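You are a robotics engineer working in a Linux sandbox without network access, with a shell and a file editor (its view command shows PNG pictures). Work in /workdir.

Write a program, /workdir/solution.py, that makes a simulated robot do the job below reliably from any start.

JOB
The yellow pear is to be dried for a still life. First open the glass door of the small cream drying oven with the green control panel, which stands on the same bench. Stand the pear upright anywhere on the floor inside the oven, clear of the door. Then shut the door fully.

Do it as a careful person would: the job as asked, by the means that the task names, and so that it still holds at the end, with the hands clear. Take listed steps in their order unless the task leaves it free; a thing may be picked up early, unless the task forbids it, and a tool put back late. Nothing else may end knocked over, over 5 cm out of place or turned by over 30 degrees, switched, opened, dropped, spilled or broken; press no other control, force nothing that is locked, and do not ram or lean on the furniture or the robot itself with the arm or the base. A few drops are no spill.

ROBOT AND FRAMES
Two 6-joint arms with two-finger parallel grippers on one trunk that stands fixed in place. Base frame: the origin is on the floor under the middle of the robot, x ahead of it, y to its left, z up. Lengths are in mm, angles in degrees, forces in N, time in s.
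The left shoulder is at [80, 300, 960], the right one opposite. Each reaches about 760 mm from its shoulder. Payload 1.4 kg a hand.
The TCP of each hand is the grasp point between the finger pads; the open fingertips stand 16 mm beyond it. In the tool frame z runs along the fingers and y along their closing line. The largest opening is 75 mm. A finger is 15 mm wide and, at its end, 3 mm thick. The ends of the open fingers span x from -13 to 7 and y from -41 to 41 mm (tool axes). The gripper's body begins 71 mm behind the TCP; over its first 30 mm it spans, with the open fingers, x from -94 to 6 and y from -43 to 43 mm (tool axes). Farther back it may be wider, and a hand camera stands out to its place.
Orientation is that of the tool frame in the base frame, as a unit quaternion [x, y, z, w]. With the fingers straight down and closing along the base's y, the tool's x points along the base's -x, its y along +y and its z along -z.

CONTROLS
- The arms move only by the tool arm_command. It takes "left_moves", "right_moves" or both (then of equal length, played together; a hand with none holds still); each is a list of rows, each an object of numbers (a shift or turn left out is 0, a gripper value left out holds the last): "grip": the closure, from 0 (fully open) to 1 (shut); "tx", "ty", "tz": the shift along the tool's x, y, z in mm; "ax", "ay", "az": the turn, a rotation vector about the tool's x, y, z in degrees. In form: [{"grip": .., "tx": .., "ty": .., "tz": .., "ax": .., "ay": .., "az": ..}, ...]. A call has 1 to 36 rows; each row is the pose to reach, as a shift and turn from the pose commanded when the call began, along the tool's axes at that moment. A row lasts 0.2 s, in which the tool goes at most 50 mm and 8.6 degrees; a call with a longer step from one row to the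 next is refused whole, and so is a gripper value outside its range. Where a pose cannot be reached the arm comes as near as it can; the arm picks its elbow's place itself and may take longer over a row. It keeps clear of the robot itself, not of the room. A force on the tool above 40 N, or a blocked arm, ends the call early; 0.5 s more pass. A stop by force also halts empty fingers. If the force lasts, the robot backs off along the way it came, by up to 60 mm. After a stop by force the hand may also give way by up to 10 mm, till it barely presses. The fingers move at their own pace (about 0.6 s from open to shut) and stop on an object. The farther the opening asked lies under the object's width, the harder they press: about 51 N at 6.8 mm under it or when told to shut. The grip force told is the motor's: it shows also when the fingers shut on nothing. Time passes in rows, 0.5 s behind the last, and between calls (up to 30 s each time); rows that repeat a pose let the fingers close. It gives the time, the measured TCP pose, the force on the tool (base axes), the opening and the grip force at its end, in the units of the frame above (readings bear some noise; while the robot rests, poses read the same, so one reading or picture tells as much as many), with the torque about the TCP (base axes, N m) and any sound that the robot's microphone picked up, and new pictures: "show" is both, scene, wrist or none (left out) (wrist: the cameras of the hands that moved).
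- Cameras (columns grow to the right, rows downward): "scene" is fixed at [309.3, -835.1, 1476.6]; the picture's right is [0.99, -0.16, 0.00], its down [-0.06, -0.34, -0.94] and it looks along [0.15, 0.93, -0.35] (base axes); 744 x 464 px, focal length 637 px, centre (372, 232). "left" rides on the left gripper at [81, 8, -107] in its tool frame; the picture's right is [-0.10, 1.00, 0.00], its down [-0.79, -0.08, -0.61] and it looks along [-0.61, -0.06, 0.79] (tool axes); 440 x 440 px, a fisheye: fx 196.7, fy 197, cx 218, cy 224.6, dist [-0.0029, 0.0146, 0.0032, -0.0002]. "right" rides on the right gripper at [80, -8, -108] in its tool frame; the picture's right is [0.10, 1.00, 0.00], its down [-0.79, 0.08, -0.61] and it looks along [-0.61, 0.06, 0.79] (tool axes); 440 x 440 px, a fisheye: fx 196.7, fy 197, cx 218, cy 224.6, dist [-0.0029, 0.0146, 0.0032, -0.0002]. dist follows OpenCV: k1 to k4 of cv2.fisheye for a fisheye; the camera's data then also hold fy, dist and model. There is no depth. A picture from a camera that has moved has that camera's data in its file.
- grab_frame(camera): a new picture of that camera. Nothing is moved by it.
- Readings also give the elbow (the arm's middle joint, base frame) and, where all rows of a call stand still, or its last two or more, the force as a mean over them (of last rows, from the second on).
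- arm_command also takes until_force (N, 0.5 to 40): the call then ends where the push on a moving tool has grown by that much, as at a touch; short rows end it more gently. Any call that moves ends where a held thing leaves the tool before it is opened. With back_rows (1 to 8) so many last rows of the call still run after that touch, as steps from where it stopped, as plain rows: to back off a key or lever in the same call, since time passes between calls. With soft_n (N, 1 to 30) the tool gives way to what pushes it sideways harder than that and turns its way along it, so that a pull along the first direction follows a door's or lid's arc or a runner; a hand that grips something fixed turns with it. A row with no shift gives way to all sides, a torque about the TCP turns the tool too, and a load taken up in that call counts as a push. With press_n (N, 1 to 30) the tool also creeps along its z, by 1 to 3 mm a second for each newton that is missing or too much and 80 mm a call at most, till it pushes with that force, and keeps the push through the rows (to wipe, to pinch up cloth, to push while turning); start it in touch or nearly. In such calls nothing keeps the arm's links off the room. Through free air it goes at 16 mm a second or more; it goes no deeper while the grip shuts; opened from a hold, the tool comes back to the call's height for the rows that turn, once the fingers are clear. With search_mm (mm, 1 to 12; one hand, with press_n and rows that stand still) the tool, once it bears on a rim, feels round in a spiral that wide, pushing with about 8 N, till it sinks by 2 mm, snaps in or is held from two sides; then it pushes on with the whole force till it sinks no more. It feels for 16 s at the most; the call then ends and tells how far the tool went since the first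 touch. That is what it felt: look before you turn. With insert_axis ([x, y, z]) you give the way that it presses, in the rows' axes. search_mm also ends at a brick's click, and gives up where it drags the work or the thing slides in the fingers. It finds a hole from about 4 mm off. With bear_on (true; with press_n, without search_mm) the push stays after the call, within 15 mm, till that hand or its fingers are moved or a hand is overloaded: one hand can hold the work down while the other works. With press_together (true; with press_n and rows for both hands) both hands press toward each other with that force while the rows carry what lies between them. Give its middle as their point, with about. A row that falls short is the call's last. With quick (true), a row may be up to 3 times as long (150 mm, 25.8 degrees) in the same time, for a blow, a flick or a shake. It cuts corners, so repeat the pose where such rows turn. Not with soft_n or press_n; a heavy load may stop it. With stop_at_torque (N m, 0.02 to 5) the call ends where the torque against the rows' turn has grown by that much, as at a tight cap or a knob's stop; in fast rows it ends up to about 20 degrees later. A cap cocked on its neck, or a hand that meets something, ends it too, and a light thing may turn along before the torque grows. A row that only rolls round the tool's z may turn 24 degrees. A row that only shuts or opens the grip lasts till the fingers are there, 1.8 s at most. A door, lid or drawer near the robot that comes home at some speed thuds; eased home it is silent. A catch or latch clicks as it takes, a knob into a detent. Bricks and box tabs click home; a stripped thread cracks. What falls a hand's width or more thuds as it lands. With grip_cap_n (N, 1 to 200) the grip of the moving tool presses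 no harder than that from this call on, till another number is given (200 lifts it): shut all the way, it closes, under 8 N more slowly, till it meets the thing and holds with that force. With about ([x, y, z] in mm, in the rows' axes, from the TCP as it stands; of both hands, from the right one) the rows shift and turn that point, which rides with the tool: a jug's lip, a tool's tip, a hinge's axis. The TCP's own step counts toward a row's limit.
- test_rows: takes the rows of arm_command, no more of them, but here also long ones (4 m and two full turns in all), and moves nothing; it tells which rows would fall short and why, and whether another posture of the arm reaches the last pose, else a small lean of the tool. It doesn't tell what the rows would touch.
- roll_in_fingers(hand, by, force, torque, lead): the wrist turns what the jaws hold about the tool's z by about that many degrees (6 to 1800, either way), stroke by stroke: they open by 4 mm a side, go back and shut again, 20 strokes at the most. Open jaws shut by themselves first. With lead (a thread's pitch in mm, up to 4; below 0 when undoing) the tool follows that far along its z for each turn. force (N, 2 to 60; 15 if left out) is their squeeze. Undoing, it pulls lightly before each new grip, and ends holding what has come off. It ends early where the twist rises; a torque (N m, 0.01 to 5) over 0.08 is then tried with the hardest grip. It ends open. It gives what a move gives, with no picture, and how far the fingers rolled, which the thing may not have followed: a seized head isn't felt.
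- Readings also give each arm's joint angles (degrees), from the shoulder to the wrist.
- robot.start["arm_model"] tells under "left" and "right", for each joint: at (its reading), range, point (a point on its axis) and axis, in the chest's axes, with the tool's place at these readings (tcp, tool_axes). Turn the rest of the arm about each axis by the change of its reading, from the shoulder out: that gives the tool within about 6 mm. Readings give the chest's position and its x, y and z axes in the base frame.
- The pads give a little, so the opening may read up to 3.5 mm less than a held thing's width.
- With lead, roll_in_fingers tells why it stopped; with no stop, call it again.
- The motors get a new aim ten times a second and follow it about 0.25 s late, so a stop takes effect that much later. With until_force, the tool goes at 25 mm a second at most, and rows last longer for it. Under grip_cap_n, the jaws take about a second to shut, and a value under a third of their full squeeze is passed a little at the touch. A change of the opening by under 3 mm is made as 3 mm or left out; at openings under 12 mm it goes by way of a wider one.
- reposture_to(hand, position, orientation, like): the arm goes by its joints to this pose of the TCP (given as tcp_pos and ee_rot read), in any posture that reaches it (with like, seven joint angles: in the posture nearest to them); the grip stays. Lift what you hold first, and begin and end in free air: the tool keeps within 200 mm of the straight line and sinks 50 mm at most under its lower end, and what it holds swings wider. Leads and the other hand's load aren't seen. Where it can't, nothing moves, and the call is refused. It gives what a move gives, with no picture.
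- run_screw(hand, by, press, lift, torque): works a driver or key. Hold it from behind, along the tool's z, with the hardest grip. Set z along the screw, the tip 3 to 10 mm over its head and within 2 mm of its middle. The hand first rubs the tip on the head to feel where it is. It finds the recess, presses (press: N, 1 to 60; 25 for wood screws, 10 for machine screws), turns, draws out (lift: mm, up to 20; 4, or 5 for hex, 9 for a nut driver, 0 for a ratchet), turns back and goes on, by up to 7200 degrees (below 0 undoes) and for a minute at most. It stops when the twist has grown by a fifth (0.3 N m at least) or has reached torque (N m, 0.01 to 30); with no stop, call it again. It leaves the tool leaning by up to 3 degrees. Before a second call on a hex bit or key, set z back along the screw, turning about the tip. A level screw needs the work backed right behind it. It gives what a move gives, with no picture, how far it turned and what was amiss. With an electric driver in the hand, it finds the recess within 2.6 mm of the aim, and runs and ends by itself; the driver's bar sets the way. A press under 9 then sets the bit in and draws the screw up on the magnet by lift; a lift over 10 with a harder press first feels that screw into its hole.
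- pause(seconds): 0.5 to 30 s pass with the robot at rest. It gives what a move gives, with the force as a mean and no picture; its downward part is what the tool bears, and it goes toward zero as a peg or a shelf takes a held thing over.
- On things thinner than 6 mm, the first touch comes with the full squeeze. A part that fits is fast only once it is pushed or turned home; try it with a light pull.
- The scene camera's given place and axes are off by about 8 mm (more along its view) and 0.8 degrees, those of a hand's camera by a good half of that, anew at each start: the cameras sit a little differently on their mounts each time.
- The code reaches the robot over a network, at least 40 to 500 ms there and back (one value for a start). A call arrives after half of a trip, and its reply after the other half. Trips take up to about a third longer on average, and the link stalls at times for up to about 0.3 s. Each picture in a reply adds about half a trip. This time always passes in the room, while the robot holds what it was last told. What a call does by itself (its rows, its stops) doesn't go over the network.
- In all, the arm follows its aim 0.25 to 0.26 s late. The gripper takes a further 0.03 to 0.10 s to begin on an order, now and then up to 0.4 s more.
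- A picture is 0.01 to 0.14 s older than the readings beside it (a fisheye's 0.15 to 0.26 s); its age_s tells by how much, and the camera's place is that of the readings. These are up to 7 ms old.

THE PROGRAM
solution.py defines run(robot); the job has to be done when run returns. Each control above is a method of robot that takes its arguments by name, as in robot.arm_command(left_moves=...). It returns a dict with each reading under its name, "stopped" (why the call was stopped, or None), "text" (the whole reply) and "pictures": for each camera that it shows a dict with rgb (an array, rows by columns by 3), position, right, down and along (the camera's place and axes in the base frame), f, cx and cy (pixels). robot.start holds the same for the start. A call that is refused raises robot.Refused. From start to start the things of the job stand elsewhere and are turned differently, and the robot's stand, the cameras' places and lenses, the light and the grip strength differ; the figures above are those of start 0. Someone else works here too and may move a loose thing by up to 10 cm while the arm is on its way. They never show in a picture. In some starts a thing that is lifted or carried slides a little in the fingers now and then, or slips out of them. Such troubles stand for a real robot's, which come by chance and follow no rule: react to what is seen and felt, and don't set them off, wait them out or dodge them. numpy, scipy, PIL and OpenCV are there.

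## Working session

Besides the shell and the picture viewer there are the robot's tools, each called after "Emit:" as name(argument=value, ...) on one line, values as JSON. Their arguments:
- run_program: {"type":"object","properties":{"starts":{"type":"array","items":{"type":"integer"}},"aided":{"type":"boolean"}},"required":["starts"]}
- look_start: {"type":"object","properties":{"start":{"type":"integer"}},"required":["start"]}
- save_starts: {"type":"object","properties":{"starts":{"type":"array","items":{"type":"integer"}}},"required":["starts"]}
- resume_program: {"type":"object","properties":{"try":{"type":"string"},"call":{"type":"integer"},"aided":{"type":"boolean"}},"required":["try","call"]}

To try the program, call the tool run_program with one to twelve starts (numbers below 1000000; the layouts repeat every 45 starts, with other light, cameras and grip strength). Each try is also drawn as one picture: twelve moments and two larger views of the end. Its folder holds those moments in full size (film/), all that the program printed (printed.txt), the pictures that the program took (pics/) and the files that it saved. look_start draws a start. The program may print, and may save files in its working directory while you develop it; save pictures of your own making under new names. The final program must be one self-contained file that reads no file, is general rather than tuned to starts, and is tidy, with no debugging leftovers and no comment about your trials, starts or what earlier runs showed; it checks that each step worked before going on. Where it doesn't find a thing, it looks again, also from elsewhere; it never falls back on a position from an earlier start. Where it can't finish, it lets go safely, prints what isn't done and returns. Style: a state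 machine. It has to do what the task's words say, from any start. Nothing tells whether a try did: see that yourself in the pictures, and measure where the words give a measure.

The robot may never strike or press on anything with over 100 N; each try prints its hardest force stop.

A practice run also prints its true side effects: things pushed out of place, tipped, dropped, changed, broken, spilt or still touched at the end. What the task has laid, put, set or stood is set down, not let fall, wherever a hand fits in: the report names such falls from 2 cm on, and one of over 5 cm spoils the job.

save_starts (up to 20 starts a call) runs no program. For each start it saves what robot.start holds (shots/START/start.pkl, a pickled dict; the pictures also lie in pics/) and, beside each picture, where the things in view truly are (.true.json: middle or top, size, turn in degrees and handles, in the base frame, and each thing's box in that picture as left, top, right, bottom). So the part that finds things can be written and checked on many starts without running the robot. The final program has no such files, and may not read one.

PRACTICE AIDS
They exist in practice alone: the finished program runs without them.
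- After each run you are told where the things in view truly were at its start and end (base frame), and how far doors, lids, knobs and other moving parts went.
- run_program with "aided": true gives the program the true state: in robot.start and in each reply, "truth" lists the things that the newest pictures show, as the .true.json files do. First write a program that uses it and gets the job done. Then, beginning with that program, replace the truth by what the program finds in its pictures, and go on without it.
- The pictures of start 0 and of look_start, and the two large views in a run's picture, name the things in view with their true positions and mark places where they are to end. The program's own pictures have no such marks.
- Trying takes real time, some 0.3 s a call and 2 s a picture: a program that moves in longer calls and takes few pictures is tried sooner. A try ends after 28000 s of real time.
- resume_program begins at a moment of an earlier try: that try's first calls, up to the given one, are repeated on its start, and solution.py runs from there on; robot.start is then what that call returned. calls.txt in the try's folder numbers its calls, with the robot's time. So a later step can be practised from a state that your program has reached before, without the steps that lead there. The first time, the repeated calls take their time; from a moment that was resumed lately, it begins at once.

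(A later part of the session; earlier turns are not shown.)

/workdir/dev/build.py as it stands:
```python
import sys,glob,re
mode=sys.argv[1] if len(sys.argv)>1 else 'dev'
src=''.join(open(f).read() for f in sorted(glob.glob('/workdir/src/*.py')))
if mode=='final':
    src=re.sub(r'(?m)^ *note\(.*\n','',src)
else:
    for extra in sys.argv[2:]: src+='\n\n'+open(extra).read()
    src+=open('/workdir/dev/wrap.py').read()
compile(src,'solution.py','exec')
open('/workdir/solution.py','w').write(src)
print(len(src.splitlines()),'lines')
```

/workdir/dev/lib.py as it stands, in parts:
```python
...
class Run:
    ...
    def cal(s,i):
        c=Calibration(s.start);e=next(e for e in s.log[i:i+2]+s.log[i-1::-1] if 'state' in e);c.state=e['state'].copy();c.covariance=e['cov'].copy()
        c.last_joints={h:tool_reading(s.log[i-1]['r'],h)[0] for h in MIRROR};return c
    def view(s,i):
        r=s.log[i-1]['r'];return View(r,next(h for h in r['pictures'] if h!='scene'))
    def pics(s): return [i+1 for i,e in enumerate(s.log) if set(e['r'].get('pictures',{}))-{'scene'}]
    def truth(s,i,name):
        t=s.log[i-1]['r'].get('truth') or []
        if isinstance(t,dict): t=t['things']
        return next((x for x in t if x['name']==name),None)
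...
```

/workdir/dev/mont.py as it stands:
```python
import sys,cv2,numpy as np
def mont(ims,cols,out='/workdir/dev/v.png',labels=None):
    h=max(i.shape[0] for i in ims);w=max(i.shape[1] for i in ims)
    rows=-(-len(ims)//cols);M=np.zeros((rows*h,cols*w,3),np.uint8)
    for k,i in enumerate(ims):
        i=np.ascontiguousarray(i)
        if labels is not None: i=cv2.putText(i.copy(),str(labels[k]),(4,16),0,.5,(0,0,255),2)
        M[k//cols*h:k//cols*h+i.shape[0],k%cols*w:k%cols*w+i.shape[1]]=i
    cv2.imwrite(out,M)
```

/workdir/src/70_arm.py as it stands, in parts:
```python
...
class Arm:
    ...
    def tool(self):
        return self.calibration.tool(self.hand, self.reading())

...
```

```bash
cd /workdir && cat src/60_plans.py src/40_sight.py src/42_door.py src/45_pear.py
```

```text
# --------------------------------------------------------------------- plans

LEAST_LEEWAY = 8.0
HANDLE_OPENING, HANDLE_DEPTH, HANDLE_STAND_OFF = 36.0, 3.0, 55.0


class Stroke(NamedTuple):
    """One hand's move with the door: the tool's poses for a row of door angles."""

    hand: str
    angles: np.ndarray
    tools: np.ndarray
    cost: float


def plan_stroke(space, start, goal):
    """The stroke that takes the door by its handle farthest from start toward goal, or None.
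    The hand keeps its slope and swivels about the handle's bar where the arm needs it."""
    angles = np.linspace(start, goal, int(abs(goal - start) / 3) + 2)
    swivels, slopes, heights = np.arange(-48, 101, 4.0), (5, 15, 25, 35), (160, 175)
    shape = len(angles), len(slopes) * len(heights), len(swivels)
    angle, slope, height, swivel = grid(angles, slopes, heights, swivels)
    spots = np.c_[np.tile(HANDLE[:2], (len(angle), 1)), height]
    tools = backed(door_pose(angle) @ pose(pointing(swivel, slope), spots), -HANDLE_DEPTH)
    space = space._replace(door=angle, opening=HANDLE_OPENING, touching="door")
    holding, apart = (np.where(leeway >= LEAST_LEEWAY, np.exp(-leeway.clip(0) / 8), np.inf).reshape(shape)
                      for leeway in (space.leeway(tools), space.leeway(backed(tools, HANDLE_STAND_OFF))))
    holding += 0.05 * (swivel.reshape(shape) / 90) ** 2
    change = np.subtract.outer(swivels, swivels) / 4
    change = np.where(abs(change) <= 1, 0.02 * abs(change), np.inf)
    totals = [3 * apart[0] + holding[0]]
    for costs in holding[1:]:
        totals.append((totals[-1][:, None] + change).min(-1) + costs)
    ends = np.array(totals) + 3 * apart
    reached = np.flatnonzero(np.isfinite(ends).any((1, 2)))
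    if len(angles) - 1 not in reached:
        reached = reached[:-2]  # short of the arm's limits, so that a hand can take over there
    last = max(reached, default=0)
    if last == 0:
        return None
    style, index = np.unravel_index(ends[last].argmin(), shape[1:])
    chain = [index]
    for total in totals[last - 1::-1]:
        chain.insert(0, (total[style] + change[chain[0]]).argmin())
    tools = tools.reshape(shape + (4, 4))[np.arange(last + 1), style, chain]
    return Stroke(space.hand, angles[:last + 1], tools, ends[last].min() / (last + 6))


def best_stroke(spaces, start, goal):
    """Of the two hands' strokes, the one that gets nearest to the goal most easily."""
    strokes = filter(None, [plan_stroke(space, start, goal) for space in spaces])
    return min(strokes, key=lambda stroke: abs(goal - stroke.angles[-1]) + 40 * stroke.cost, default=None)


# A grasp is the tool's pose in the pear's frame. The hand takes the pear by its belly.
GRASPS = pose(pointing(0, np.arange(15, 46, 2.5)))
STAND_OFF = 60.0
SWING_RADIUS = 368.0


def ease(space, tools):
    """How well the open hand fits at these poses round the pear's belly; under 0 if it doesn't."""
    space = space._replace(opening=FULL_OPENING, touching="pear")
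    leeway = np.minimum(space.leeway(tools), space.leeway(backed(tools, STAND_OFF)))
    swivel = space.joints(tools)[:, 4] - 90
    return np.where(leeway >= LEAST_LEEWAY, 10 + np.minimum(leeway, 22) - (swivel / 25) ** 2, -1)


def best_for_each(grasps, tools, merits):
    """For each grasp, the best of its tool poses and that pose's merit."""
    merits = merits.reshape(len(grasps), -1)
    return tools.reshape(len(grasps), -1, 4, 4)[np.arange(len(grasps)), merits.argmax(1)], merits.max(1)


def picks(space, pear):
    grasp, spin = grid(np.arange(len(GRASPS)), np.arange(0, 360, 7.5))
    tools = pear @ pose(turn("z", spin)) @ GRASPS[grasp]
    return best_for_each(GRASPS, tools, ease(space._replace(pear=pear), tools))


class Site(NamedTuple):
    """Spots for the standing pear's belly, each with a penalty."""

    spots: np.ndarray
    penalties: np.ndarray

    def placings(self, space, grasps=GRASPS):
        grasp, spot, swivel = grid(np.arange(len(grasps)), np.arange(len(self.spots)), np.arange(-45, 46, 15))
        ahead = bearing(self.spots - carry(inverse(space.oven), ARM_FOOT[space.hand]))
        tools = pose(turn("z", ahead[spot] + swivel), self.spots[spot]) @ grasps[grasp]
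        merits = ease(space._replace(pear=None), tools)
        return best_for_each(grasps, tools, np.where(merits < 0, -1, (merits - self.penalties[spot]).clip(0)))


def oven_site():
    x, y = grid([66, 74, 82, 92], np.arange(-235, -74, 20))
    return Site(np.c_[x, y, np.full(len(x), FLOOR + BELLY)], 0.2 * (92 - x) + 0.02 * abs(y + 158))


def bench_spots():
    """Spots on the bare bench before the oven that the door doesn't sweep."""
    x, y = grid(BENCH_EDGE + np.array([58, 72, 86, 105, 130]), np.arange(-385, -294, 30))
    spots = np.c_[x, y, np.full(len(x), BELLY)]
    return spots[norm(spots[:, :2]) > SWING_RADIUS + 20]


class Transfer(NamedTuple):
    merit: float
    hand: str
    pick: np.ndarray
    place: np.ndarray


def best_transfer(spaces, pear, placings):
    """The best pick that goes with one of each hand's placings, or None."""
    transfers = []
    for space, (places, place_merits) in zip(spaces, placings):
        if place_merits.max() >= 0:
            tools, merits = picks(space, pear)
            merits = np.where(np.minimum(merits, place_merits) < 0, -1, merits + place_merits)
            best = merits.argmax()
            transfers.append(Transfer(merits[best], space.hand, tools[best], places[best]))
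    return max((each for each in transfers if each.merit >= 0), key=lambda each: each.merit, default=None)


# -------------------------------------------------- finding the oven and hands

def tool_reading(reply, hand):
    """The joint angles and the tool's base-frame pose, as the motors tell them."""
    rotation = Rotation.from_quat(reply[hand + "_ee_rot"]).as_matrix()
    return np.delete(reply[hand + "_joint angles"], 2), pose(rotation, reply[hand + "_tcp_pos"])


class View(Picture):
    """A hand camera's picture with the readings that go with it."""

    def __init__(self, reply, hand):
        super().__init__(reply["pictures"][hand])
        self.hand, self.reading = hand, tool_reading(reply, hand)
        self.opening = reply[hand + "_gripper_width"]

    def covered(self, camera, parts):
        mask = np.zeros(self.outside.shape, np.uint8)
        for points in parts:
            cv2.fillConvexPoly(mask, cv2.convexHull(self.project(camera, points).round().astype(np.int32)), 1)
        return mask > 0


class Calibration:
    """A Kalman estimate of the oven's place and of each arm's joint offsets and
    camera mount, corrected by the edges of the oven and of the fingers."""

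    OVEN = slice(0, 4)
    JOINTS = {"left": slice(4, 10), "right": slice(16, 22)}
    MOUNT = {"left": slice(10, 16), "right": slice(22, 28)}
    SLACK = np.diag([0.7, 0.7, 0.7, 0.15, 0.15, 0.15]) ** 2

    def __init__(self, start):
        arm = [0.5, 0.7, 0.7, 2.5, 2.0, 2.5] + [4.5, 3.0, 5.0, 0.5, 0.5, 0.5]
        self.state, self.covariance = np.zeros(28), np.diag([80, 80, 80, 10] + 2 * arm) ** 2
        views = [View(start, hand) for hand in MIRROR]
        self.given_mount = {view.hand: inverse(view.reading[1]) @ view.given_pose for view in views}
        self.last_joints = {view.hand: view.reading[0] for view in views}

    def oven(self, state=None):
        *position, yaw = (self.state if state is None else state)[self.OVEN]
        return pose(turn("z", yaw), position)

    def offsets(self, hand):
        return self.state[self.JOINTS[hand]]

    def mount(self, hand, state=None):
        return nudged(self.given_mount[hand], (self.state if state is None else state)[self.MOUNT[hand]])

    def tool(self, hand, reading, state=None):
        """The tool's true pose in the oven's frame."""
        joints, as_read = reading
        offsets = (self.state if state is None else state)[self.JOINTS[hand]]
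        return (inverse(self.oven(state)) @ forward(hand, joints + offsets)
                @ inverse(forward(hand, joints)) @ as_read)

    def camera(self, view, state=None):
        return self.tool(view.hand, view.reading, state) @ self.mount(view.hand, state)

    def own_hand(self, view):
        return grown(view.covered(self.mount(view.hand), gripper_parts(view.opening)), 3)

    def correct(self, predict, picture, edges, hidden, guesses, least):
        """Fits the edges from each guess and takes the best fit into the estimate, if it is sound."""
        camera = predict(self.state)
        slope = np.array([difference(predict(self.state + 0.01 * e), camera) for e in np.eye(28)]).T / 0.01
        spread = slope @ self.covariance @ slope.T + self.SLACK
        step, information, agreeing, share = max(
            (edges.fit(picture, camera, spread, hidden, guess) for guess in guesses), key=lambda fit: fit[2])
        gain = self.covariance @ slope.T @ np.linalg.inv(spread)
        if agreeing < least or share < 0.55 or step @ np.linalg.solve(spread, step) > 60:
            return False
        remaining = np.linalg.inv(np.linalg.inv(spread) + information)
        self.state = self.state + gain @ step
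        self.covariance = self.covariance - gain @ (spread - remaining) @ gain.T
        return True

    def see_fingers(self, view):
        edges, mount = finger_edges(view.hand), self.mount(view.hand)
        slopes = view.slopes(2, view.outside)
        shifts = np.array(grid(*[np.arange(-16, 17, 2)] * 2)).T
        guesses = []
        for depth in (-12, -4, 4, 12):
            step = np.r_[mount[:3, 2] * depth, 0, 0, 0]
            shift = shifts[edges.agreement(view, nudged(mount, step), slopes, shifts).mean(1).argmax()]
            guesses.append(step - np.r_[mount[:3, :2] @ shift * 0.6, 0, 0, 0])
        return self.correct(lambda state: self.mount(view.hand, state), view, edges, view.outside, guesses, 40)

    def see_oven(self, view, door):
        """Corrects the estimate by a view of the oven with its door at about this angle."""
        travel = abs(view.reading[0] - self.last_joints[view.hand])
        self.last_joints[view.hand] = view.reading[0]
        index = np.arange(28)[self.JOINTS[view.hand]]
        self.covariance[index, index] += (0.05 + 0.004 * travel) ** 2
        camera = self.camera(view)
        hidden = view.outside | self.own_hand(view) | grown(view.pear_coloured, 3)
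        if door > 0:
            leaf = box_outline((HANDLE[0], -DOOR_WIDTH, DOOR_BOTTOM), (DOOR_THICKNESS, 0, DOOR_TOP))
            hidden |= view.covered(camera, [carry(door_pose(door), leaf)])
        edges, slopes = oven_edges(camera[:3, 3], door == 0), view.slopes(2, hidden)
        unsure = np.sqrt(self.covariance[index, index].max()) > 1.2
        guesses = [np.zeros(6)]
        if unsure:
            steps = np.c_[np.zeros((1183, 3)), np.array(grid(np.arange(-6, 7, 2), *[np.linspace(-9, 9, 13)] * 2)).T]
            merits = [edges.agreement(view, nudged(camera, step), slopes, np.zeros((1, 2))).mean() for step in steps]
            guesses += list(steps[np.argsort(merits)[-3:]])
        return self.correct(lambda state: self.camera(view, state), view, edges, hidden, guesses, 40)

    def find_oven(self, views):
        """Tries the oven's outline at every green patch, distance and turn; True if one fits."""
        shifts, trials = np.array(grid(*[np.arange(-12, 13, 2)] * 2)).T, []
        for view in views:
            camera = self.oven() @ self.camera(view)
            hidden = view.outside | self.own_hand(view)
            slopes = view.slopes(2, hidden)
            for blob in blobs(cv2.morphologyEx((view.panel_coloured & ~hidden).view(np.uint8),
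                                               cv2.MORPH_CLOSE, np.ones((7, 7))), 150)[:3]:
                middle = np.argwhere(blob).mean(0)[::-1]
                for distance, slant in zip(*grid(np.geomspace(300, 1100, 16), np.arange(-60, 61, 10))):
                    def place(pixel):
                        ray = view.rays(camera, pixel)
                        yaw = bearing(ray) + slant
                        return np.r_[camera[:3, 3] + distance * ray - turn("z", yaw) @ PANEL_MIDDLE, yaw]

                    eye = inverse(self.oven(place(middle))) @ camera
                    merit = oven_edges(eye[:3, 3], True).agreement(view, eye, slopes, shifts).mean(1)
                    trials.append((merit.max(), place(middle + shifts[merit.argmax()]), view))
        for merit, place, view in sorted(trials, key=lambda trial: -trial[0])[:6]:
            self.state[self.OVEN] = place
            if merit > 0.25 and self.see_oven(view, 0):
                return True
        return False


# ---------------------------------------------------------- finding the door

DOOR_ANGLES = np.arange(0, DOOR_STOP + 1, 0.5)


def door_evidence(calibration, view):
    """For each door angle, how much of the door's outline lies on edges in the view,
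    and how many points of that outline are in sight."""
    camera, hidden = calibration.camera(view), view.outside | calibration.own_hand(view)
    smooth = cv2.GaussianBlur(view.rgb, (0, 0), 0.8) / view.level
    gradient = np.stack(np.gradient(smooth, axis=(1, 0)), -1).reshape(*hidden.shape, 6)
    evidence = []
    for angle in DOOR_ANGLES:
        eye = inverse(door_pose(angle)) @ camera
        pixels, normals = door_outline(eye[:3, 3]).seen(view, eye)
        shown = ~lookup(hidden, pixels, True)
        slopes = np.array([map_coordinates(layer, pixels[shown].T[::-1], order=1)
                           for layer in np.moveaxis(gradient, 2, 0)]).T.reshape(-1, 3, 2)
        across = norm((slopes * normals[shown, None]).sum(-1))
        along = norm((slopes * normals[shown, None, ::-1] * [1, -1]).sum(-1))
        evidence.append((np.tanh((across - 2 * along).clip(0) / 0.06).sum(), shown.sum()))
    return np.array(evidence).T


def see_door(calibration, views, expected, within):
    """The door's angle, sought so many degrees round the expected one; None if it doesn't show."""
    on_edges, in_sight = sum(door_evidence(calibration, view) for view in views)
    off = abs(DOOR_ANGLES - expected)
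    merits = (on_edges / (in_sight + 15) + 0.08 * np.exp(-(off / 4) ** 2)) * (off <= within)
    return DOOR_ANGLES[merits.argmax()] if merits.max() > 0.5 else None


# ---------------------------------------------------------- finding the pear

def lean(pear):
    return np.degrees(np.arccos(pear[2, 2].clip(-1, 1)))


def in_oven(point):
    return FRONT < point[0] < CHAMBER_BACK and CHAMBER_RIGHT < point[1] < CHAMBER_LEFT


def pear_gaps(eye, rays):
    """By how much each ray passes the pear, all in the pear's frame; negative where it cuts it."""
    lengths = ((15 * Z_AXIS - eye) * rays).sum(1)[:, None] + np.arange(-48, 49, 4.0)
    points = eye + rays[:, None] * lengths[..., None]
    flat = np.stack([norm(points[..., :2]), points[..., 2]], -1)
    offsets, sides = flat[..., None, :] - PEAR_OUTLINE[:-1], np.diff(PEAR_OUTLINE, axis=0)
    shares = ((offsets * sides).sum(-1) / (sides ** 2).sum(-1)).clip(0, 1)
    distances = norm(offsets - sides * shares[..., None]).min(-1)
    inside = flat[..., 0] < np.interp(flat[..., 1], *PEAR_OUTLINE[1:-1, ::-1].T, left=-1, right=-1)
    return np.where(inside, -distances, distances).min(1)


def below_ledges(eye, rays):
    """Which rays pass under the front edge of the bench or of the oven's floor."""
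    blocked = np.zeros(rays.shape[:-1], bool)
    for x, z in ((BENCH_EDGE, 0), (FRONT, FLOOR)):
        if eye[0] < x and eye[2] < z + 3 and (z == 0 or eye[0] > -220):
            blocked |= (z + 3 - eye[2]) * rays[..., 0] > (x - eye[0]) * rays[..., 2]
    return blocked


class YellowPatch:
    """A pear-coloured part of a view, to which poses of the pear are fitted."""

    def __init__(self, view, camera, blob, hidden):
        self.view, self.camera, self.hidden = view, camera, hidden
        self.blob, self.eye = ~grown(~grown(blob, 6), 6), camera[:3, 3]
        self.middle = view.rays(camera, np.argwhere(blob).mean(0)[::-1])

    def rim(self, mask):
        """Rays through the colour edges along a mask's outline, and their share of it."""
        contours = cv2.findContours(mask.view(np.uint8), cv2.RETR_EXTERNAL, cv2.CHAIN_APPROX_NONE)[0]
        contour = max(contours, key=len)[:, 0].astype(float)
        inward = unit(np.roll(contour, -3, 0) - np.roll(contour, 3, 0))[:, ::-1] * [1, -1]
        some = slice(None, None, 1 + len(contour) // 70)
        return self.view.rays(self.camera, self.view.find_rim(contour[some], inward[some], self.hidden))

    def fit(self, guess, slack):
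        """The pose near the guess that fits best, and its merit from 0 to 1."""
        noise = 0.5 + 0.4 * norm(guess[:3, 3] - self.eye) / self.view.focal[0]
        step, shape = np.zeros(6), self.blob
        for _ in range(3):
            rays = self.rim(shape)
            if in_oven(guess[:3, 3]) or guess[0, 3] > BENCH_EDGE and self.eye[2] < 3:
                rays = rays[~below_ledges(self.eye, rays)]

            def misses(trial):
                pear = nudged(guess, trial)
                gaps = pear_gaps(carry(inverse(pear), self.eye), rays @ pear[:3, :3]) / noise
                return np.r_[np.sign(gaps) * np.sqrt(np.log1p(gaps ** 2)), trial / slack]

            result = least_squares(misses, step, method="lm", x_scale=np.minimum(slack, 5), ftol=0.01, max_nfev=60)
            step, pear = result.x, nudged(guess, result.x)
            shape = self.view.covered(self.camera, carry(pear, PEAR_SLICES))
            if len(rays) < 12 or shape.sum() < 50:
                return pear, 0
        shown = shape & ~self.hidden
        filled = min((shown & self.blob).sum() / (0.8 * shown.sum() + 1), 1)
        contained = (shape & self.blob).sum() / self.blob.sum()
        return pear, filled * contained * np.exp(-0.5 * result.cost / len(rays))

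    def resting_fit(self):
        """The best fit of a pear that stands or lies on the bench or on the oven's floor."""
        best = None, 0
        distance = PEAR_SIZE * self.view.focal[0] / np.sqrt(self.blob.sum())
        for level in (0, FLOOR):
            steep = self.middle[2] < -0.2
            reach = (level + BELLY + 8 - self.eye[2]) / self.middle[2] if steep else distance
            spot = self.eye + reach * self.middle
            on_level = in_oven(spot + 40 * X_AXIS) if level else BENCH_EDGE - 40 < spot[0] < FRONT + 40
            if not (on_level and 0.55 < reach / distance < 1.5 and abs(spot[2] - level - BELLY) < 45):
                continue
            guesses = [(pose(position=[*spot[:2], level + BELLY]), [60, 60, 3, 1.5, 1.5, 1.5])]
            for heading in range(0, 360, 45):
                lying = turn("z", heading) @ turn("y", 90)
                guesses.append((pose(lying, [*(spot - 10 * lying[:, 2])[:2], level + PEAR_RADIUS]),
                                [60, 60, 3, 12, 12, 40]))
            for guess, slack in guesses:
                pear, merit = self.fit(guess, np.array(slack))
                if merit > best[1] and in_oven(pear[:3, 3]) == (level > 0):
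                    best = pear, merit
                if best[1] > 0.5 and lean(best[0]) < 10:
                    return best
        return best


def yellow_patches(calibration, view):
    camera, hidden = calibration.camera(view), view.outside | calibration.own_hand(view)
    mask = cv2.morphologyEx(view.pear_coloured.view(np.uint8), cv2.MORPH_OPEN, np.ones((3, 3)))
    hidden &= ~grown(mask, 5)
    return [YellowPatch(view, camera, blob, hidden) for blob in blobs(mask, 100)[:4]]


def see_resting_pear(calibration, view):
    """The pose of the pear where it rests, or None if the view doesn't show it."""
    fits = [patch.resting_fit() for patch in yellow_patches(calibration, view)]
    pear, merit = max(fits, key=lambda fit: fit[1], default=(None, 0))
    return pear if merit > 0.4 else None


def see_held_pear(calibration, view, expected):
    """The pose of the pear between the fingers, or None if it isn't there."""
    fits = [patch.fit(expected, np.array([6, 6, 6, 4, 4, 4])) for patch in yellow_patches(calibration, view)[:2]]
    pear, merit = max(fits, key=lambda fit: fit[1], default=(None, 0))
    return pear if merit > 0.3 else None
```

```bash
cd /workdir && cat src/20_picture.py dev/lib.py dev/pics.py; sed -i 's/a.lead.copy()/a.rub + a.trim/' dev/wrap.py && python dev/build.py dev
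```

```text
# ------------------------------------------------------------------ pictures

BRIGHT, WARM = range(2)


class Picture:
    """A camera's picture, its lens, and the colour measures in which edges are sought."""

    def __init__(self, data):
        self.fisheye = data.get("model") == "fisheye"
        self.focal = np.array([data["f"], data.get("fy", data["f"])])
        self.centre = np.array([data["cx"], data["cy"]])
        self.distortion = np.r_[1, data["dist"]][::-1] if self.fisheye else None
        axes = np.array([data["right"], data["down"], data["along"]]).T
        self.given_pose = pose(Rotation.from_matrix(axes).as_matrix(), data["position"])
        self.rgb = cv2.GaussianBlur(data["rgb"].astype(np.float32), (0, 0), 0.7)
        red, green, blue = np.moveaxis(self.rgb, 2, 0)
        grey = self.rgb.mean(2)
        self.level = grey[grey > 20].mean()
        yellow = green - 0.5 * red - 0.65 * blue
        self.measures = np.array([grey / (0.3 * self.level), (red - blue) / (0.36 * grey + 4)])
        self.pear_coloured = (yellow > 0.17 * green + 3) & (blue < 0.45 * green) & (green < 1.15 * red)
        self.panel_coloured = (green > 1.15 * red + 2) & (blue > 0.98 * red) & (green > 0.95 * blue)
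        self.outside = np.zeros(grey.shape, bool)
        if self.fisheye:
            count, regions = cv2.connectedComponents((self.rgb.max(2) < 12).astype(np.uint8))
            corners = regions[[0, 0, -1, -1], [0, -1, 0, -1]]
            self.outside = grown(np.isin(regions, corners[corners > 0]), 3)

    def project(self, camera, points):
        local = (points - camera[:3, 3]) @ camera[:3, :3]
        if not self.fisheye:
            return local[..., :2] / np.maximum(local[..., 2:], 1) * self.focal + self.centre
        angle = np.arctan2(norm(local[..., :2]), local[..., 2])
        radius = angle * np.polyval(self.distortion, angle ** 2)
        return unit(local[..., :2]) * radius[..., None] * self.focal + self.centre

    def rays(self, camera, pixels):
        flat = (np.asarray(pixels, float) - self.centre) / self.focal
        radius = norm(flat)
        angle = radius if self.fisheye else np.arctan(radius)
        for _ in range(4 * self.fisheye):
            angle = radius / np.polyval(self.distortion, angle ** 2)
        local = np.concatenate([unit(flat) * np.sin(angle)[..., None], np.cos(angle)[..., None]], -1)
        return local @ camera[:3, :3].T

    def find_edges(self, pixels, normals, measures, reach, hidden):
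        """Where each measure rises along the normal, near the pixel; and which were found."""
        steps = np.arange(-reach - 1, reach + 1.1, 0.5)
        across = pixels[:, None] + normals[:, None] * steps[:, None]
        spots = across[:, :, None] + (normals[:, ::-1] * [1, -1])[:, None, None] * [[-1.5], [0], [1.5]]
        layer = np.broadcast_to(np.reshape(measures, (-1, 1, 1)), spots.shape[:3])
        values = map_coordinates(self.measures, [layer, spots[..., 1], spots[..., 0]],
                                 order=1, mode="nearest").mean(2)
        rise, steps = values[:, 4:] - values[:, :-4], steps[2:-2]
        rise[lookup(hidden, across[:, 2:-2], True)] = 0
        before, here, after = rise[:, :-2], rise[:, 1:-1], rise[:, 2:]
        peak = (here > before) & (here >= after) & (before > 0) & (after > 0)
        merit = peak * here / (1 + abs(here)) * np.exp(-0.5 * (steps[1:-1] / reach) ** 2)
        best = np.arange(len(pixels)), merit.argmax(1)
        curvature = np.minimum(before[best] - 2 * here[best] + after[best], -1e-6)
        found = merit[best] > 0.13
        offset = found * (steps[1:-1][best[1]] + 0.25 * (before[best] - after[best]) / curvature)
        return pixels + normals * offset[:, None], found

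    def find_rim(self, pixels, inward, hidden):
        """Points near the pixels where the colour changes fastest from outside to inside."""
        steps = np.arange(-5, 4.1, 0.5)
        across = pixels[:, None] + inward[:, None] * steps[:, None]
        colours = cv2.remap(self.rgb, across.astype(np.float32), None, cv2.INTER_LINEAR)
        contrast = colours[:, -4:].mean(1) - colours[:, :3].mean(1)
        rise = ((colours[:, 2:] - colours[:, :-2]) * unit(contrast)[:, None]).sum(-1)
        peak = rise.argmax(1)
        weights = (rise - 0.5 * rise.max(1, keepdims=True)).clip(0) * (abs(np.arange(17) - peak[:, None]) <= 3)
        offsets = (weights * steps[1:-1]).sum(1) / (weights.sum(1) + 1e-6)
        found = (rise.max(1) > 0.06 * self.level) & (peak > 0) & (peak < 16) & ~lookup(hidden, across[:, 6], True)
        return (pixels + inward * offsets[:, None])[found]

    def slopes(self, blur, hidden):
        """Blurred gradients of the measures, for matching from far off."""
        smooth = np.array([cv2.GaussianBlur(layer, (0, 0), blur) for layer in self.measures])
        gradient = np.stack(np.gradient(smooth, axis=(2, 1)), -1)
        return 2 * blur * gradient * ~hidden[..., None]


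def grown(mask, pixels):
    disc = cv2.getStructuringElement(cv2.MORPH_ELLIPSE, (2 * pixels + 1,) * 2)
    return cv2.dilate(mask.astype(np.uint8), disc) > 0


def lookup(mask, pixels, beyond):
    return map_coordinates(mask.view(np.uint8), [pixels[..., 1], pixels[..., 0]], order=0, cval=beyond) > 0


def blobs(mask, least):
    """The connected parts of a mask with at least so many pixels, largest first."""
    count, regions, stats, _ = cv2.connectedComponentsWithStats(mask.astype(np.uint8))
    areas = stats[:, cv2.CC_STAT_AREA]
    return [regions == k for k in sorted(range(1, count), key=lambda k: -areas[k]) if areas[k] >= least]


class Edges:
    """Points on a thing's edges, each with the edge's direction, the side toward
    which a colour measure rises, and that measure."""

    def __init__(self, lines):
        rows = [[*(np.multiply(a, 1 - t) + np.multiply(b, t)), *unit(np.subtract(b, a)), *rising, measure]
                for a, b, rising, measure, count in lines for t in (np.arange(count) + 1) / (count + 1)]
        self.points, self.along, self.rising, measures = np.split(np.array(rows, float), [3, 6, 9], 1)
        self.measures = measures[:, 0].astype(int)

    def seen(self, picture, camera):
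        pixels = picture.project(camera, self.points)
        normals = unit(picture.project(camera, self.points + self.along) - pixels)[:, ::-1] * [1, -1]
        side = ((picture.project(camera, self.points + self.rising) - pixels) * normals).sum(1)
        return pixels, normals * np.sign(side)[:, None]

    def agreement(self, picture, camera, slopes, shifts):
        """How well the edges lie on the picture's gradients, for each shift in pixels."""
        pixels, normals = self.seen(picture, camera)
        spots = (pixels + shifts[:, None]).round().astype(int).clip(0, np.array(slopes.shape[2:0:-1]) - 1)
        return np.tanh((slopes[self.measures, spots[..., 1], spots[..., 0]] * normals).sum(-1))

    def fit(self, picture, camera, spread, hidden, step):
        """Refines a step away from the expected camera pose, whose covariance is spread.
        Returns the step, the information that the picture gave on it, the number
        of edge points that agree and their share among those in sight."""
        prior = np.linalg.cholesky(np.linalg.inv(spread)).T
        for reach in (6, 4, 3, 2, 2):
            pixels, normals = self.seen(picture, nudged(camera, step))
            targets, found = picture.find_edges(pixels, normals, self.measures, reach, hidden)

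            def misses(trial):
                return ((picture.project(nudged(camera, trial), self.points) - targets) * normals).sum(1)

            for _ in range(3):
                miss = misses(step)
                slope = np.array([misses(step + 0.01 * e) - miss for e in np.eye(6)]).T / 0.01
                weight = found / (1 + (miss / (reach / 3)) ** 2)
                information = slope.T @ (slope * weight[:, None])
                step = step - np.linalg.solve(information + prior.T @ prior,
                                              slope.T @ (weight * miss) + prior.T @ prior @ step)
        agreeing = (found & (abs(misses(step)) < 1.2)).sum()
        return step, information, agreeing, agreeing / max((~lookup(hidden, pixels, True)).sum(), 1)
import glob,pickle,sys,time
for f in sorted(glob.glob('/workdir/src/[1-8]*.py')): exec(compile(open(f).read(),f,'exec'))
np.set_printoptions(precision=1,suppress=True,linewidth=170)
sys.path.insert(0,'/workdir/dev')
from mont import mont
def show(pic,camera,pts,z=1,col=(0,255,0),im=None,flip=True):
    if im is None: im=cv2.resize(pic.rgb[...,::-1].clip(0,255).astype(np.uint8),None,fx=z,fy=z,interpolation=cv2.INTER_CUBIC)
    elif flip: im=im[::-1,::-1].copy()
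    for u in pic.project(camera,np.asarray(pts,float)): cv2.circle(im,tuple(((u+.5)*z-.5).round().astype(int).clip(-9999,9999).tolist()),1 if z>1 else 0,col,-1)
    return im[::-1,::-1].copy() if flip else im
def note(*a): print(*a)
class Run:
    def __init__(s,name):
        s.dir=sorted(glob.glob(f'/workdir/runs/*{name}'))[-1];d=pickle.load(open(s.dir+'/log.pkl','rb'));s.start,s.log=d['start'],d['log']
    def cal(s,i):
        c=Calibration(s.start);e=next(e for e in s.log[i:i+2]+s.log[i-1::-1] if 'state' in e);c.state=e['state'].copy();c.covariance=e['cov'].copy()
        c.last_joints={h:tool_reading(s.log[i-1]['r'],h)[0] for h in MIRROR};return c
    def view(s,i):
        r=s.log[i-1]['r'];return View(r,next(h for h in r['pictures'] if h!='scene'))
    def pics(s): return [i+1 for i,e in enumerate(s.log) if set(e['r'].get('pictures',{}))-{'scene'}]
    def truth(s,i,name):
        t=s.log[i-1]['r'].get('truth') or []
        if isinstance(t,dict): t=t['things']
        return next((x for x in t if x['name']==name),None)
def crop(im,c,h):
    x,y=np.clip(np.round(c).astype(int),h,im.shape[0]-h);return im[y-h:y+h,x-h:x+h]
import sys,pickle,numpy as np
sys.path.insert(0,'/workdir/dev')
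from mont import mont
import glob
d=sorted(glob.glob(f'/workdir/runs/*{sys.argv[1]}'))[-1]
L=pickle.load(open(d+'/log.pkl','rb'))['log']
idx=[int(a)-1 for a in sys.argv[3:]]
if not idx: print([(i+1,*e['r'].get('pictures',{})) for i,e in enumerate(L) if e['r'].get('pictures')]);sys.exit()
ims=[(lambda k,p:p['rgb'][:,:,::-1] if k=='scene' else p['rgb'][::-1,::-1,::-1])(*next(iter(L[i]['r']['pictures'].items()))) for i in idx]
mont(ims,int(sys.argv[2]),labels=[i+1 for i in idx])
1454 lines
```

Emit:
run_program(starts=[0], aided=true)

```text
start 0: the program ran to its end; ended at 581 s after 275 calls; force stops 0; side effects: sill pear tipped; sill pear was dropped, not set down; pear was let fall 9 cm into its place; picture: runs/010_start0/film.png
truly, at the start (base frame, mm): drying cabinet door middle [690.0, 114.0, 1050.0], turned to 0.0 degrees (shut 0.0, open 115.0); pear middle [546.0, 50.0, 928.0], turned 142.0 degrees; hare transfer film middle [451.0, -325.0, 880.0], turned -90.0 degrees; bird film negative middle [456.0, 285.0, 880.0], turned -91.0 degrees; cream coaster blank middle [456.0, -210.0, 882.0], turned -90.0 degrees; boat transfer film middle [451.0, -435.0, 880.0], turned -90.0 degrees; cyanotype sheet middle [461.0, 460.0, 880.0], turned -90.0 degrees; white coaster blank middle [478.0, -548.0, 882.0], turned 0.0 degrees; plate bench left drawer middle [609.0, -158.0, 760.0], slid to 0.0 (shut 0.0, open 360.0); orange polymer plate middle [461.0, 640.0, 881.0], turned -88.0 degrees; heat press die middle [656.0, -450.0, 964.0], slid to 0.0 (shut 0.0, open 24.0); heat press power switch middle [576.0, -588.0, 920.0], turned to 0.0 degrees (shut 0.0, open 90.0); screen squeegee middle [458.0, -670.0, 891.0], turned -90.0 degrees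; plate bench far left drawer middle [609.0, 527.0, 760.0], slid to 0.0 (shut 0.0, open 360.0); exposure unit start button middle [626.0, 550.0, 975.0], slid to -0.0 (shut 0.0, open 4.0); heat press middle [689.0, -492.0, 990.0], turned -90.0 degrees
truly, at the end (base frame, mm): drying cabinet door middle [690.0, 114.0, 1050.0], turned to 0.0 degrees (shut 0.0, open 115.0); pear middle [808.0, 118.0, 952.0], turned -105.0 degrees; drying cabinet floor top [830.0, 120.0, 930.0], turned -90.0 degrees; cream coaster blank middle [456.0, -210.0, 882.0], turned -90.0 degrees; bird film negative middle [418.0, 286.0, 880.0], turned -90.0 degrees; hare transfer film middle [451.0, -325.0, 880.0], turned -90.0 degrees; boat transfer film middle [451.0, -435.0, 880.0], turned -90.0 degrees; cyanotype sheet middle [461.0, 460.0, 880.0], turned -90.0 degrees; heat press lever middle [593.0, -450.0, 1194.0], turned to -0.0 degrees (shut 0.0, open 42.0)
truly, parts that move: drying cabinet door turns from 0 (shut) to 115 (open) degrees: 0 at the start, 0 to 99.6 on the way, 0 at the end; plate bench left drawer slides from 0 (shut) to 360 (open) mm: 0 at the start, 0 to 0 on the way, 0 at the end; heat press die slides from 0 (shut) to 24 (open) mm: 0 at the start, 0 to 0 on the way, 0 at the end; heat press power switch turns from 0 (shut) to 90 (open) degrees: 0 at the start, 0 to 0 on the way, 0 at the end; plate bench far left drawer slides from 0 (shut) to 360 (open) mm: 0 at the start, 0 to 0 on the way, 0 at the end; exposure unit start button slides from 0 (shut) to 4 (open) mm: -0 at the start, -0 to -0 on the way, -0 at the end; drying cabinet power switch turns from 0 (shut) to 90 (open) degrees: 0 at the start, 0 to 0 on the way, 0 at the end; heat press lever turns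 from 0 (shut) to 42 (open) degrees: -0 at the start, -0 to -0 on the way, -0 at the end
Setback in carry_pear: the left arm was stopped in row 11 (left hand): the arm was blocked (hand on something outside); the commanded pose is now the measured one
Setback in let_go: the left arm was stopped in row 9 (left hand): the arm was blocked; the commanded pose is now the measured one
Setback in carry_pear: the left arm was stopped in row 11 (left hand): the arm was blocked; the commanded pose is now the measured one
Setback in take_handle: the door isn't where it was
Done: the pear stands in the oven and the door is shut.
```

View /workdir/runs/010_start0/film.png

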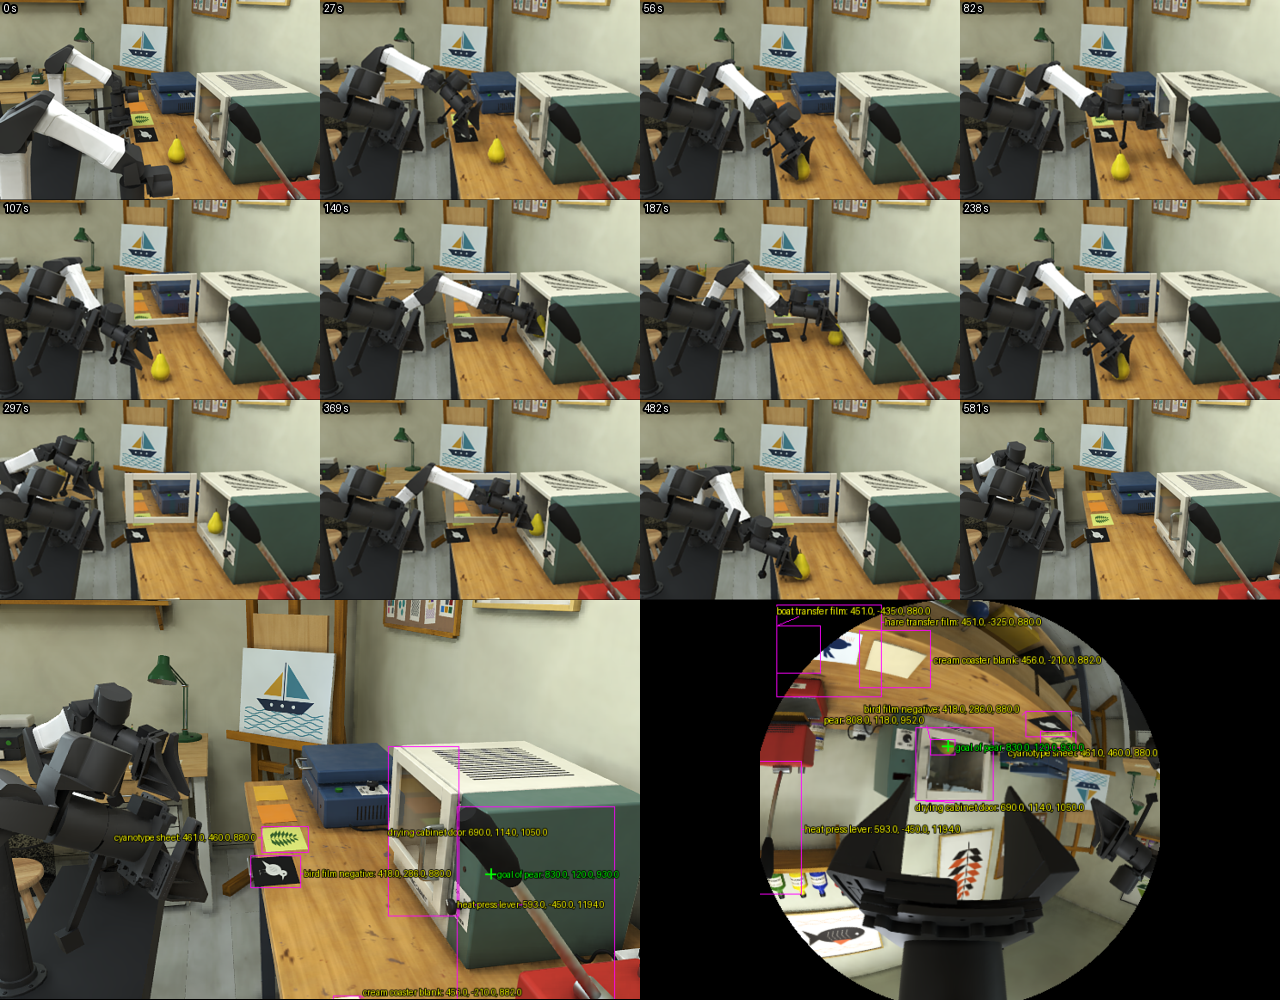

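```bash
cd /workdir && cut -c1-220 runs/010_start0/notes.txt | head -120
```

```text
[0] STATE find_oven 0.0
[6] STATE survey 9.2
[9] observe left miss [ 1.4 -1.5 -2. ] corr [ 8.1 -9.5  9.2 -3.7 -3.4  0.1]
[10] observe right miss [-0.9  1.8 -3.5] corr [ 0.7 -1.  -0.4  0.1 -0.2 -0.2]
[10] door seen 0.0 expected 0.0
[10] sight [(496, '[-149.9 -223.5   33.6]', 0), (529, '[-151.1 -232.6   32.6]', 0)]
[10] STATE decide 18.8
[10] wanted 94 [-1. 17. 17.] direct None
[10] STATE take_pear 18.8
[13] observe left miss [-0.1  1.  -0.8] corr [ 1.5 -3.9 -5.1  0.6  0.5 -0.3]
[13] sight [(251, '[-144.9 -222.2   31.3]', 0)]
[15] observe left miss [-0.9  0.6 -0.8] corr [ 1.  -2.2  0.9  0.1  0.3  0.1]
[15] sight [(189, '[-143.8 -225.9   30.4]', 0)]
[18] gripped 60.5 [-1.3 -0.3  0.8]
[18] STATE carry_pear 37.0
[20] observe left miss [-1.4  1.1 -0.6] corr [ 0.7  3.1 -0.4  0.1  0.2  0. ]
[20] held 60.5 [-3.1 -0.5  6.4  0.4 -4.6 -0.6]
[20] placing [-223.1 -319.5   31.7] 0 [10.3 10.2 10.3 10.2 10.4 10.  10.5]
[21] STATE set_pear_down 44.3
[22] observe left miss [-1.5  1.2  5.2] corr [-1.2 -0.8  0.2  0.1  0.  -0.2]
[22] held 60.5 [-0.3 -0.   0.6  0.  -2.8 -0.1]
[22] placing [-223.5 -319.2   32.3] 0 [10.5 10.4 10.5 10.4 10.6 10.3 10.8]
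[25] down [-1.1 -1.9  2.4 -0.4 -0.4 -0.7]
[26] unloaded [-0.4 -2.3 -0.5 -0.3 -0.4 -0.6]
[26] STATE let_go 52.7
[29] STATE survey 58.2
[31] observe left miss [-1.2 -0.7  0.2] corr [-1.3  0.   3.1 -0.5 -0.8  0. ]
[32] observe right miss [-1.   2.3 -4. ] corr [ 0.7 -0.5  0.1  0.  -0.   0.1]
[32] door seen 1.0 expected 0.0
[32] sight [(489, '[-233.2 -313.6   33.9]', 0), (424, '[-227.7 -323.2   32.4]', 0)]
[32] STATE decide 62.4
[32] wanted 94 [-1. 17. 17.] direct 48
[32] stroke left [ 0. 94.] 0.18
[32] STATE take_handle 62.4
[35] observe left miss [-2.9 -1.9  0.8] corr [ 1.7 -3.1 -6.2  0.2  0.3 -0.2]
[38] observe right miss [-0.9  2.4 -4. ] corr [ 0.2 -0.1 -0.3  0.  -0.1  0. ]
[38] sight [(422, '[-229.4 -323.9   33.4]', 0)]
[38] STATE swing_door 77.5
[40] door by hand 93.0 [-295.6   51.6  178.1] [-4.0, -3.0, -0.6] 9.0 None
[40] STATE let_go 87.8
[43] STATE survey 93.5
[45] observe left miss [-1.4 -0.6 -2.7] corr [-1.3  1.3  0.9 -0.1 -0.2  0.3]
[46] observe right miss [-0.9  2.5 -4. ] corr [-0.4 -0.4 -0.6  0.  -0.   0. ]
[46] door seen 92.5 expected 92.95924863694285
[46] sight [(497, '[-228.1 -320.2   33.7]', 0), (405, '[-243.2 -333.3   36.9]', 1)]
[46] STATE decide 96.9
[46] wanted 92.95924863694285 [16. -1. 16. 17.] direct 48
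[46] STATE take_pear 96.9
[49] observe left miss [-1.   0.6 -2. ] corr [-2.5  2.9 -2.3  0.6  0.6  0.1]
[49] sight [(266, '[-225.8 -322.8   30.5]', 0)]
[51] observe left miss [ 0.   1.2 -1.9] corr [-2.3  0.2 -0.   0.1  0.  -0.2]
[51] sight [(191, '[-224.2 -321.9   29.2]', 0)]
[54] gripped 60.2 [-1.7  0.6  0.5]
[54] STATE carry_pear 113.9
[56] observe left miss [-0.5  0.9  0.9] corr [-1.5  0.1 -0.2  0.1  0.1 -0.1]
[56] held 60.2 [-2.4 -1.   6.4 -0.2 -2.2  0.7]
[56] placing [ 58.1 -94.8  78.6] 0 [15.3 17.  -1.  -1.  -1.  -1.  -1. ]
[58] observe left miss [-2.1  1.1  4.3] corr [ 0.5 -0.7  1.1 -0.  -0.1 -0.1]
[58] held 60.2 [ 0.  -0.4  1.7  0.5  1.2 -1.4]
[58] placing [ 56.5 -94.5  79. ] 0 [20.1 15.7 -1.  -1.  -1.  -1.  -1. ]
[59] STATE set_pear_down 127.1
[60] observe left miss [-1.6  0.5 -7.4] corr None
[60] held 60.2 [-0.4 -0.1  0.4 -0.4 -4.9  1.1]
[60] placing [  56.8 -151.2   78.6] -6 [-1.  15.7 -1.  18.7 -1.  -1.  -1. ]
[63] down [-1.3 -0.4  6.7 -0.1 -0.6  0.1]
[64] unloaded [ 0.1 -0.5  1.6 -0.1 -0.6 -0. ]
[64] STATE let_go 138.7
[67] STATE survey 144.0
[69] observe left miss [-1.6  1.8  0.9] corr [-0.8  0.5  3.2 -0.5 -1.   0.1]
[70] observe right miss [-0.6  2.6 -4. ] corr [-0.3 -0.3 -0.5  0.  -0.   0. ]
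[70] door seen 99.0 expected 92.95924863694285
[70] sight [(647, '[  50.5 -149.    83.1]', 0), (714, '[  51.8 -162.7   82.4]', 0)]
[70] STATE decide 149.2
[70] wanted 99.0 [17. -1. 17. 17.] direct 43
[70] STATE take_pear 149.2
[73] observe left miss [-0.7 -0.1 -1.9] corr [-1.  -0.5 -6.5  0.2  1.  -0.2]
[73] sight [(262, '[  57.6 -150.    79.6]', 0)]
[75] observe left miss [-0.6 -0.4  0.1] corr [ 0.7  0.4 -0.5  0.1  0.  -0. ]
[75] sight [(187, '[  57.2 -149.6   79.7]', 0)]
[79] gripped 59.5 [ 2.2 -0.3  0.3]
[79] STATE carry_pear 168.2
[81] observe left miss [ -1.3   0.3 -18.9] corr None
[81] held 59.5 [-4.3 -1.3 10.8 -0.  -2.3 -0. ]
[81] placing [  55.4 -131.3   81.7] 0 [24.4 19.4 14.6 -1.  -1.  -1.  -1. ]
[82] STATE let_go 176.3
[86] STATE survey 189.2
[88] observe left miss [ 1.2 -0.1  4.5] corr [-0.9  0.8  2.5 -0.4 -0.8  0.1]
[89] observe right miss [-0.7  2.6 -3.8] corr [-0.2 -0.3 -0.5  0.  -0.  -0. ]
[89] door seen 99.0 expected 99.0
[89] sight [(564, '[ -41.6 -108.5   33.7]', 0), (689, '[ -29.1 -114.8   30.7]', 0)]
[89] STATE decide 193.6
[89] wanted 99.0 [17. -1. 17. 17.] direct None
[89] STATE take_pear 193.6
[92] observe left miss [ 2.5 -1.4  8.7] corr [-0.3 -0.2 -4.5  0.2  0.8 -0.1]
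[92] sight [(261, '[ -32.2 -109.1   32.2]', 0)]
[94] observe left miss [ 5.4 -2.7 13. ] corr [ 0.9  0.4 -1.  -0.   0.1  0. ]
[94] sight [(186, '[ -30.5 -111.    30.7]', 0)]
[100] gripped 59.0 [3.  1.5 2. ]
[100] STATE carry_pear 216.1
[102] observe left miss [ 0.7 -1.7  1.1] corr [ 1.6  0.2 -1.3 -0.  -0.1 -0. ]
[102] held 58.8 [-2.  -1.5  6.5  0.7 -2.5 -0.9]
[102] placing [-220.7 -320.3   36.4] 0 [14.6 14.6 14.6 14.4 14.6 14.4 14.6]
[103] STATE set_pear_down 225.4
[104] observe left miss [ 6. -2. 11.] corr [-0.7  1.3 -0.6  0.2  0.1  0.1]
[104] held 58.8 [-0.5  0.2  1.  -0.8 -2.7  0.8]
[104] placing [-221.3 -319.9   36.9] 0 [14.6 14.6 14.6 14.6 14.6 14.4 14.6]
[108] down [ 1.1  0.2  2.8 -0.3 -0.3 -0. ]
[109] unloaded [ 1.3  0.3 -1.3 -0.4 -0.1  0. ]
[109] STATE let_go 235.5
[112] STATE survey 241.0
[114] observe left miss [ 1.2 -0.9  4.7] corr [-1.6  0.5  2.2 -0.4 -0.7 -0.1]
[115] observe right miss [-0.7  2.6 -3.8] corr [-0.2 -0.2 -0.4  0.  -0.   0. ]
[115] door seen 99.0 expected 99.0
[115] sight [(496, '[-226.2 -316.3   32.5]', 1), (423, '[-230.  -320.9   32.6]', 0)]
[115] STATE decide 245.2
[115] wanted 99.0 [17. -1. 17. 17.] direct 49
[115] STATE take_pear 245.2
[118] observe left miss [ 6.4 -1.   7.4] corr [-3.1  3.8 -2.9  0.5  0.5  0.2]
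[118] sight [(254, '[-225.9 -320.6   31.3]', 0)]
[120] observe left miss [ 6.5 -1.8  7.5] corr [-1.9  0.3 -0.3  0.1  0.1 -0.1]
```

```bash
cd /workdir && cat > dev/cmp.py <<'E'
import sys;sys.path.insert(0,'/workdir/dev')
from lib import *
R=Run(sys.argv[1]);lo,hi=(int(sys.argv[2]),int(sys.argv[3])) if len(sys.argv)>2 else (0,9999)
t0=R.start['truth'];t0=t0['things'] if isinstance(t0,dict) else t0
if len(sys.argv)>4:
    for t in t0: print(t)
d=next(t for t in t0 if t['name']=='drying cabinet door')
print(d)
for i in R.pics():
    if not lo<=i<=hi: continue
    p=R.truth(i,'pear');dd=R.truth(i,'drying cabinet door');b=R.truth(i,'bird film negative')
    c=R.cal(i);v=R.view(i);T=c.tool(v.hand,v.reading)
    print(i,v.hand[0],'tool',T[:3,3],'pear',p and np.array(p['middle'])-[684,278,880],'door',dd and dd.get('turned_to',dd.get('value')), b and b['middle'])
E
python dev/cmp.py 010_start0 0 82
```

```text
{'name': 'drying cabinet door', 'centre': [690.0, 114.0, 1050.0], 'handles': [[649.0, -18.0, 1050.0]], 'moves': 'turns', 'axis': [0.0, 0.0, -1.0], 'pivot': [684.0, 278.0, 880.0], 'now': 0.0, 'shut_open': [0.0, 115.0]}Traceback (most recent call last):
  File "/workdir/dev/cmp.py", line 13, in <module>
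    print(i,v.hand[0],'tool',T[:3,3],'pear',p and np.array(p['middle'])-[684,278,880],'door',dd and dd.get('turned_to',dd.get('value')), b and b['middle'])
                                                           ~^^^^^^^^^^
KeyError: 'middle'
```

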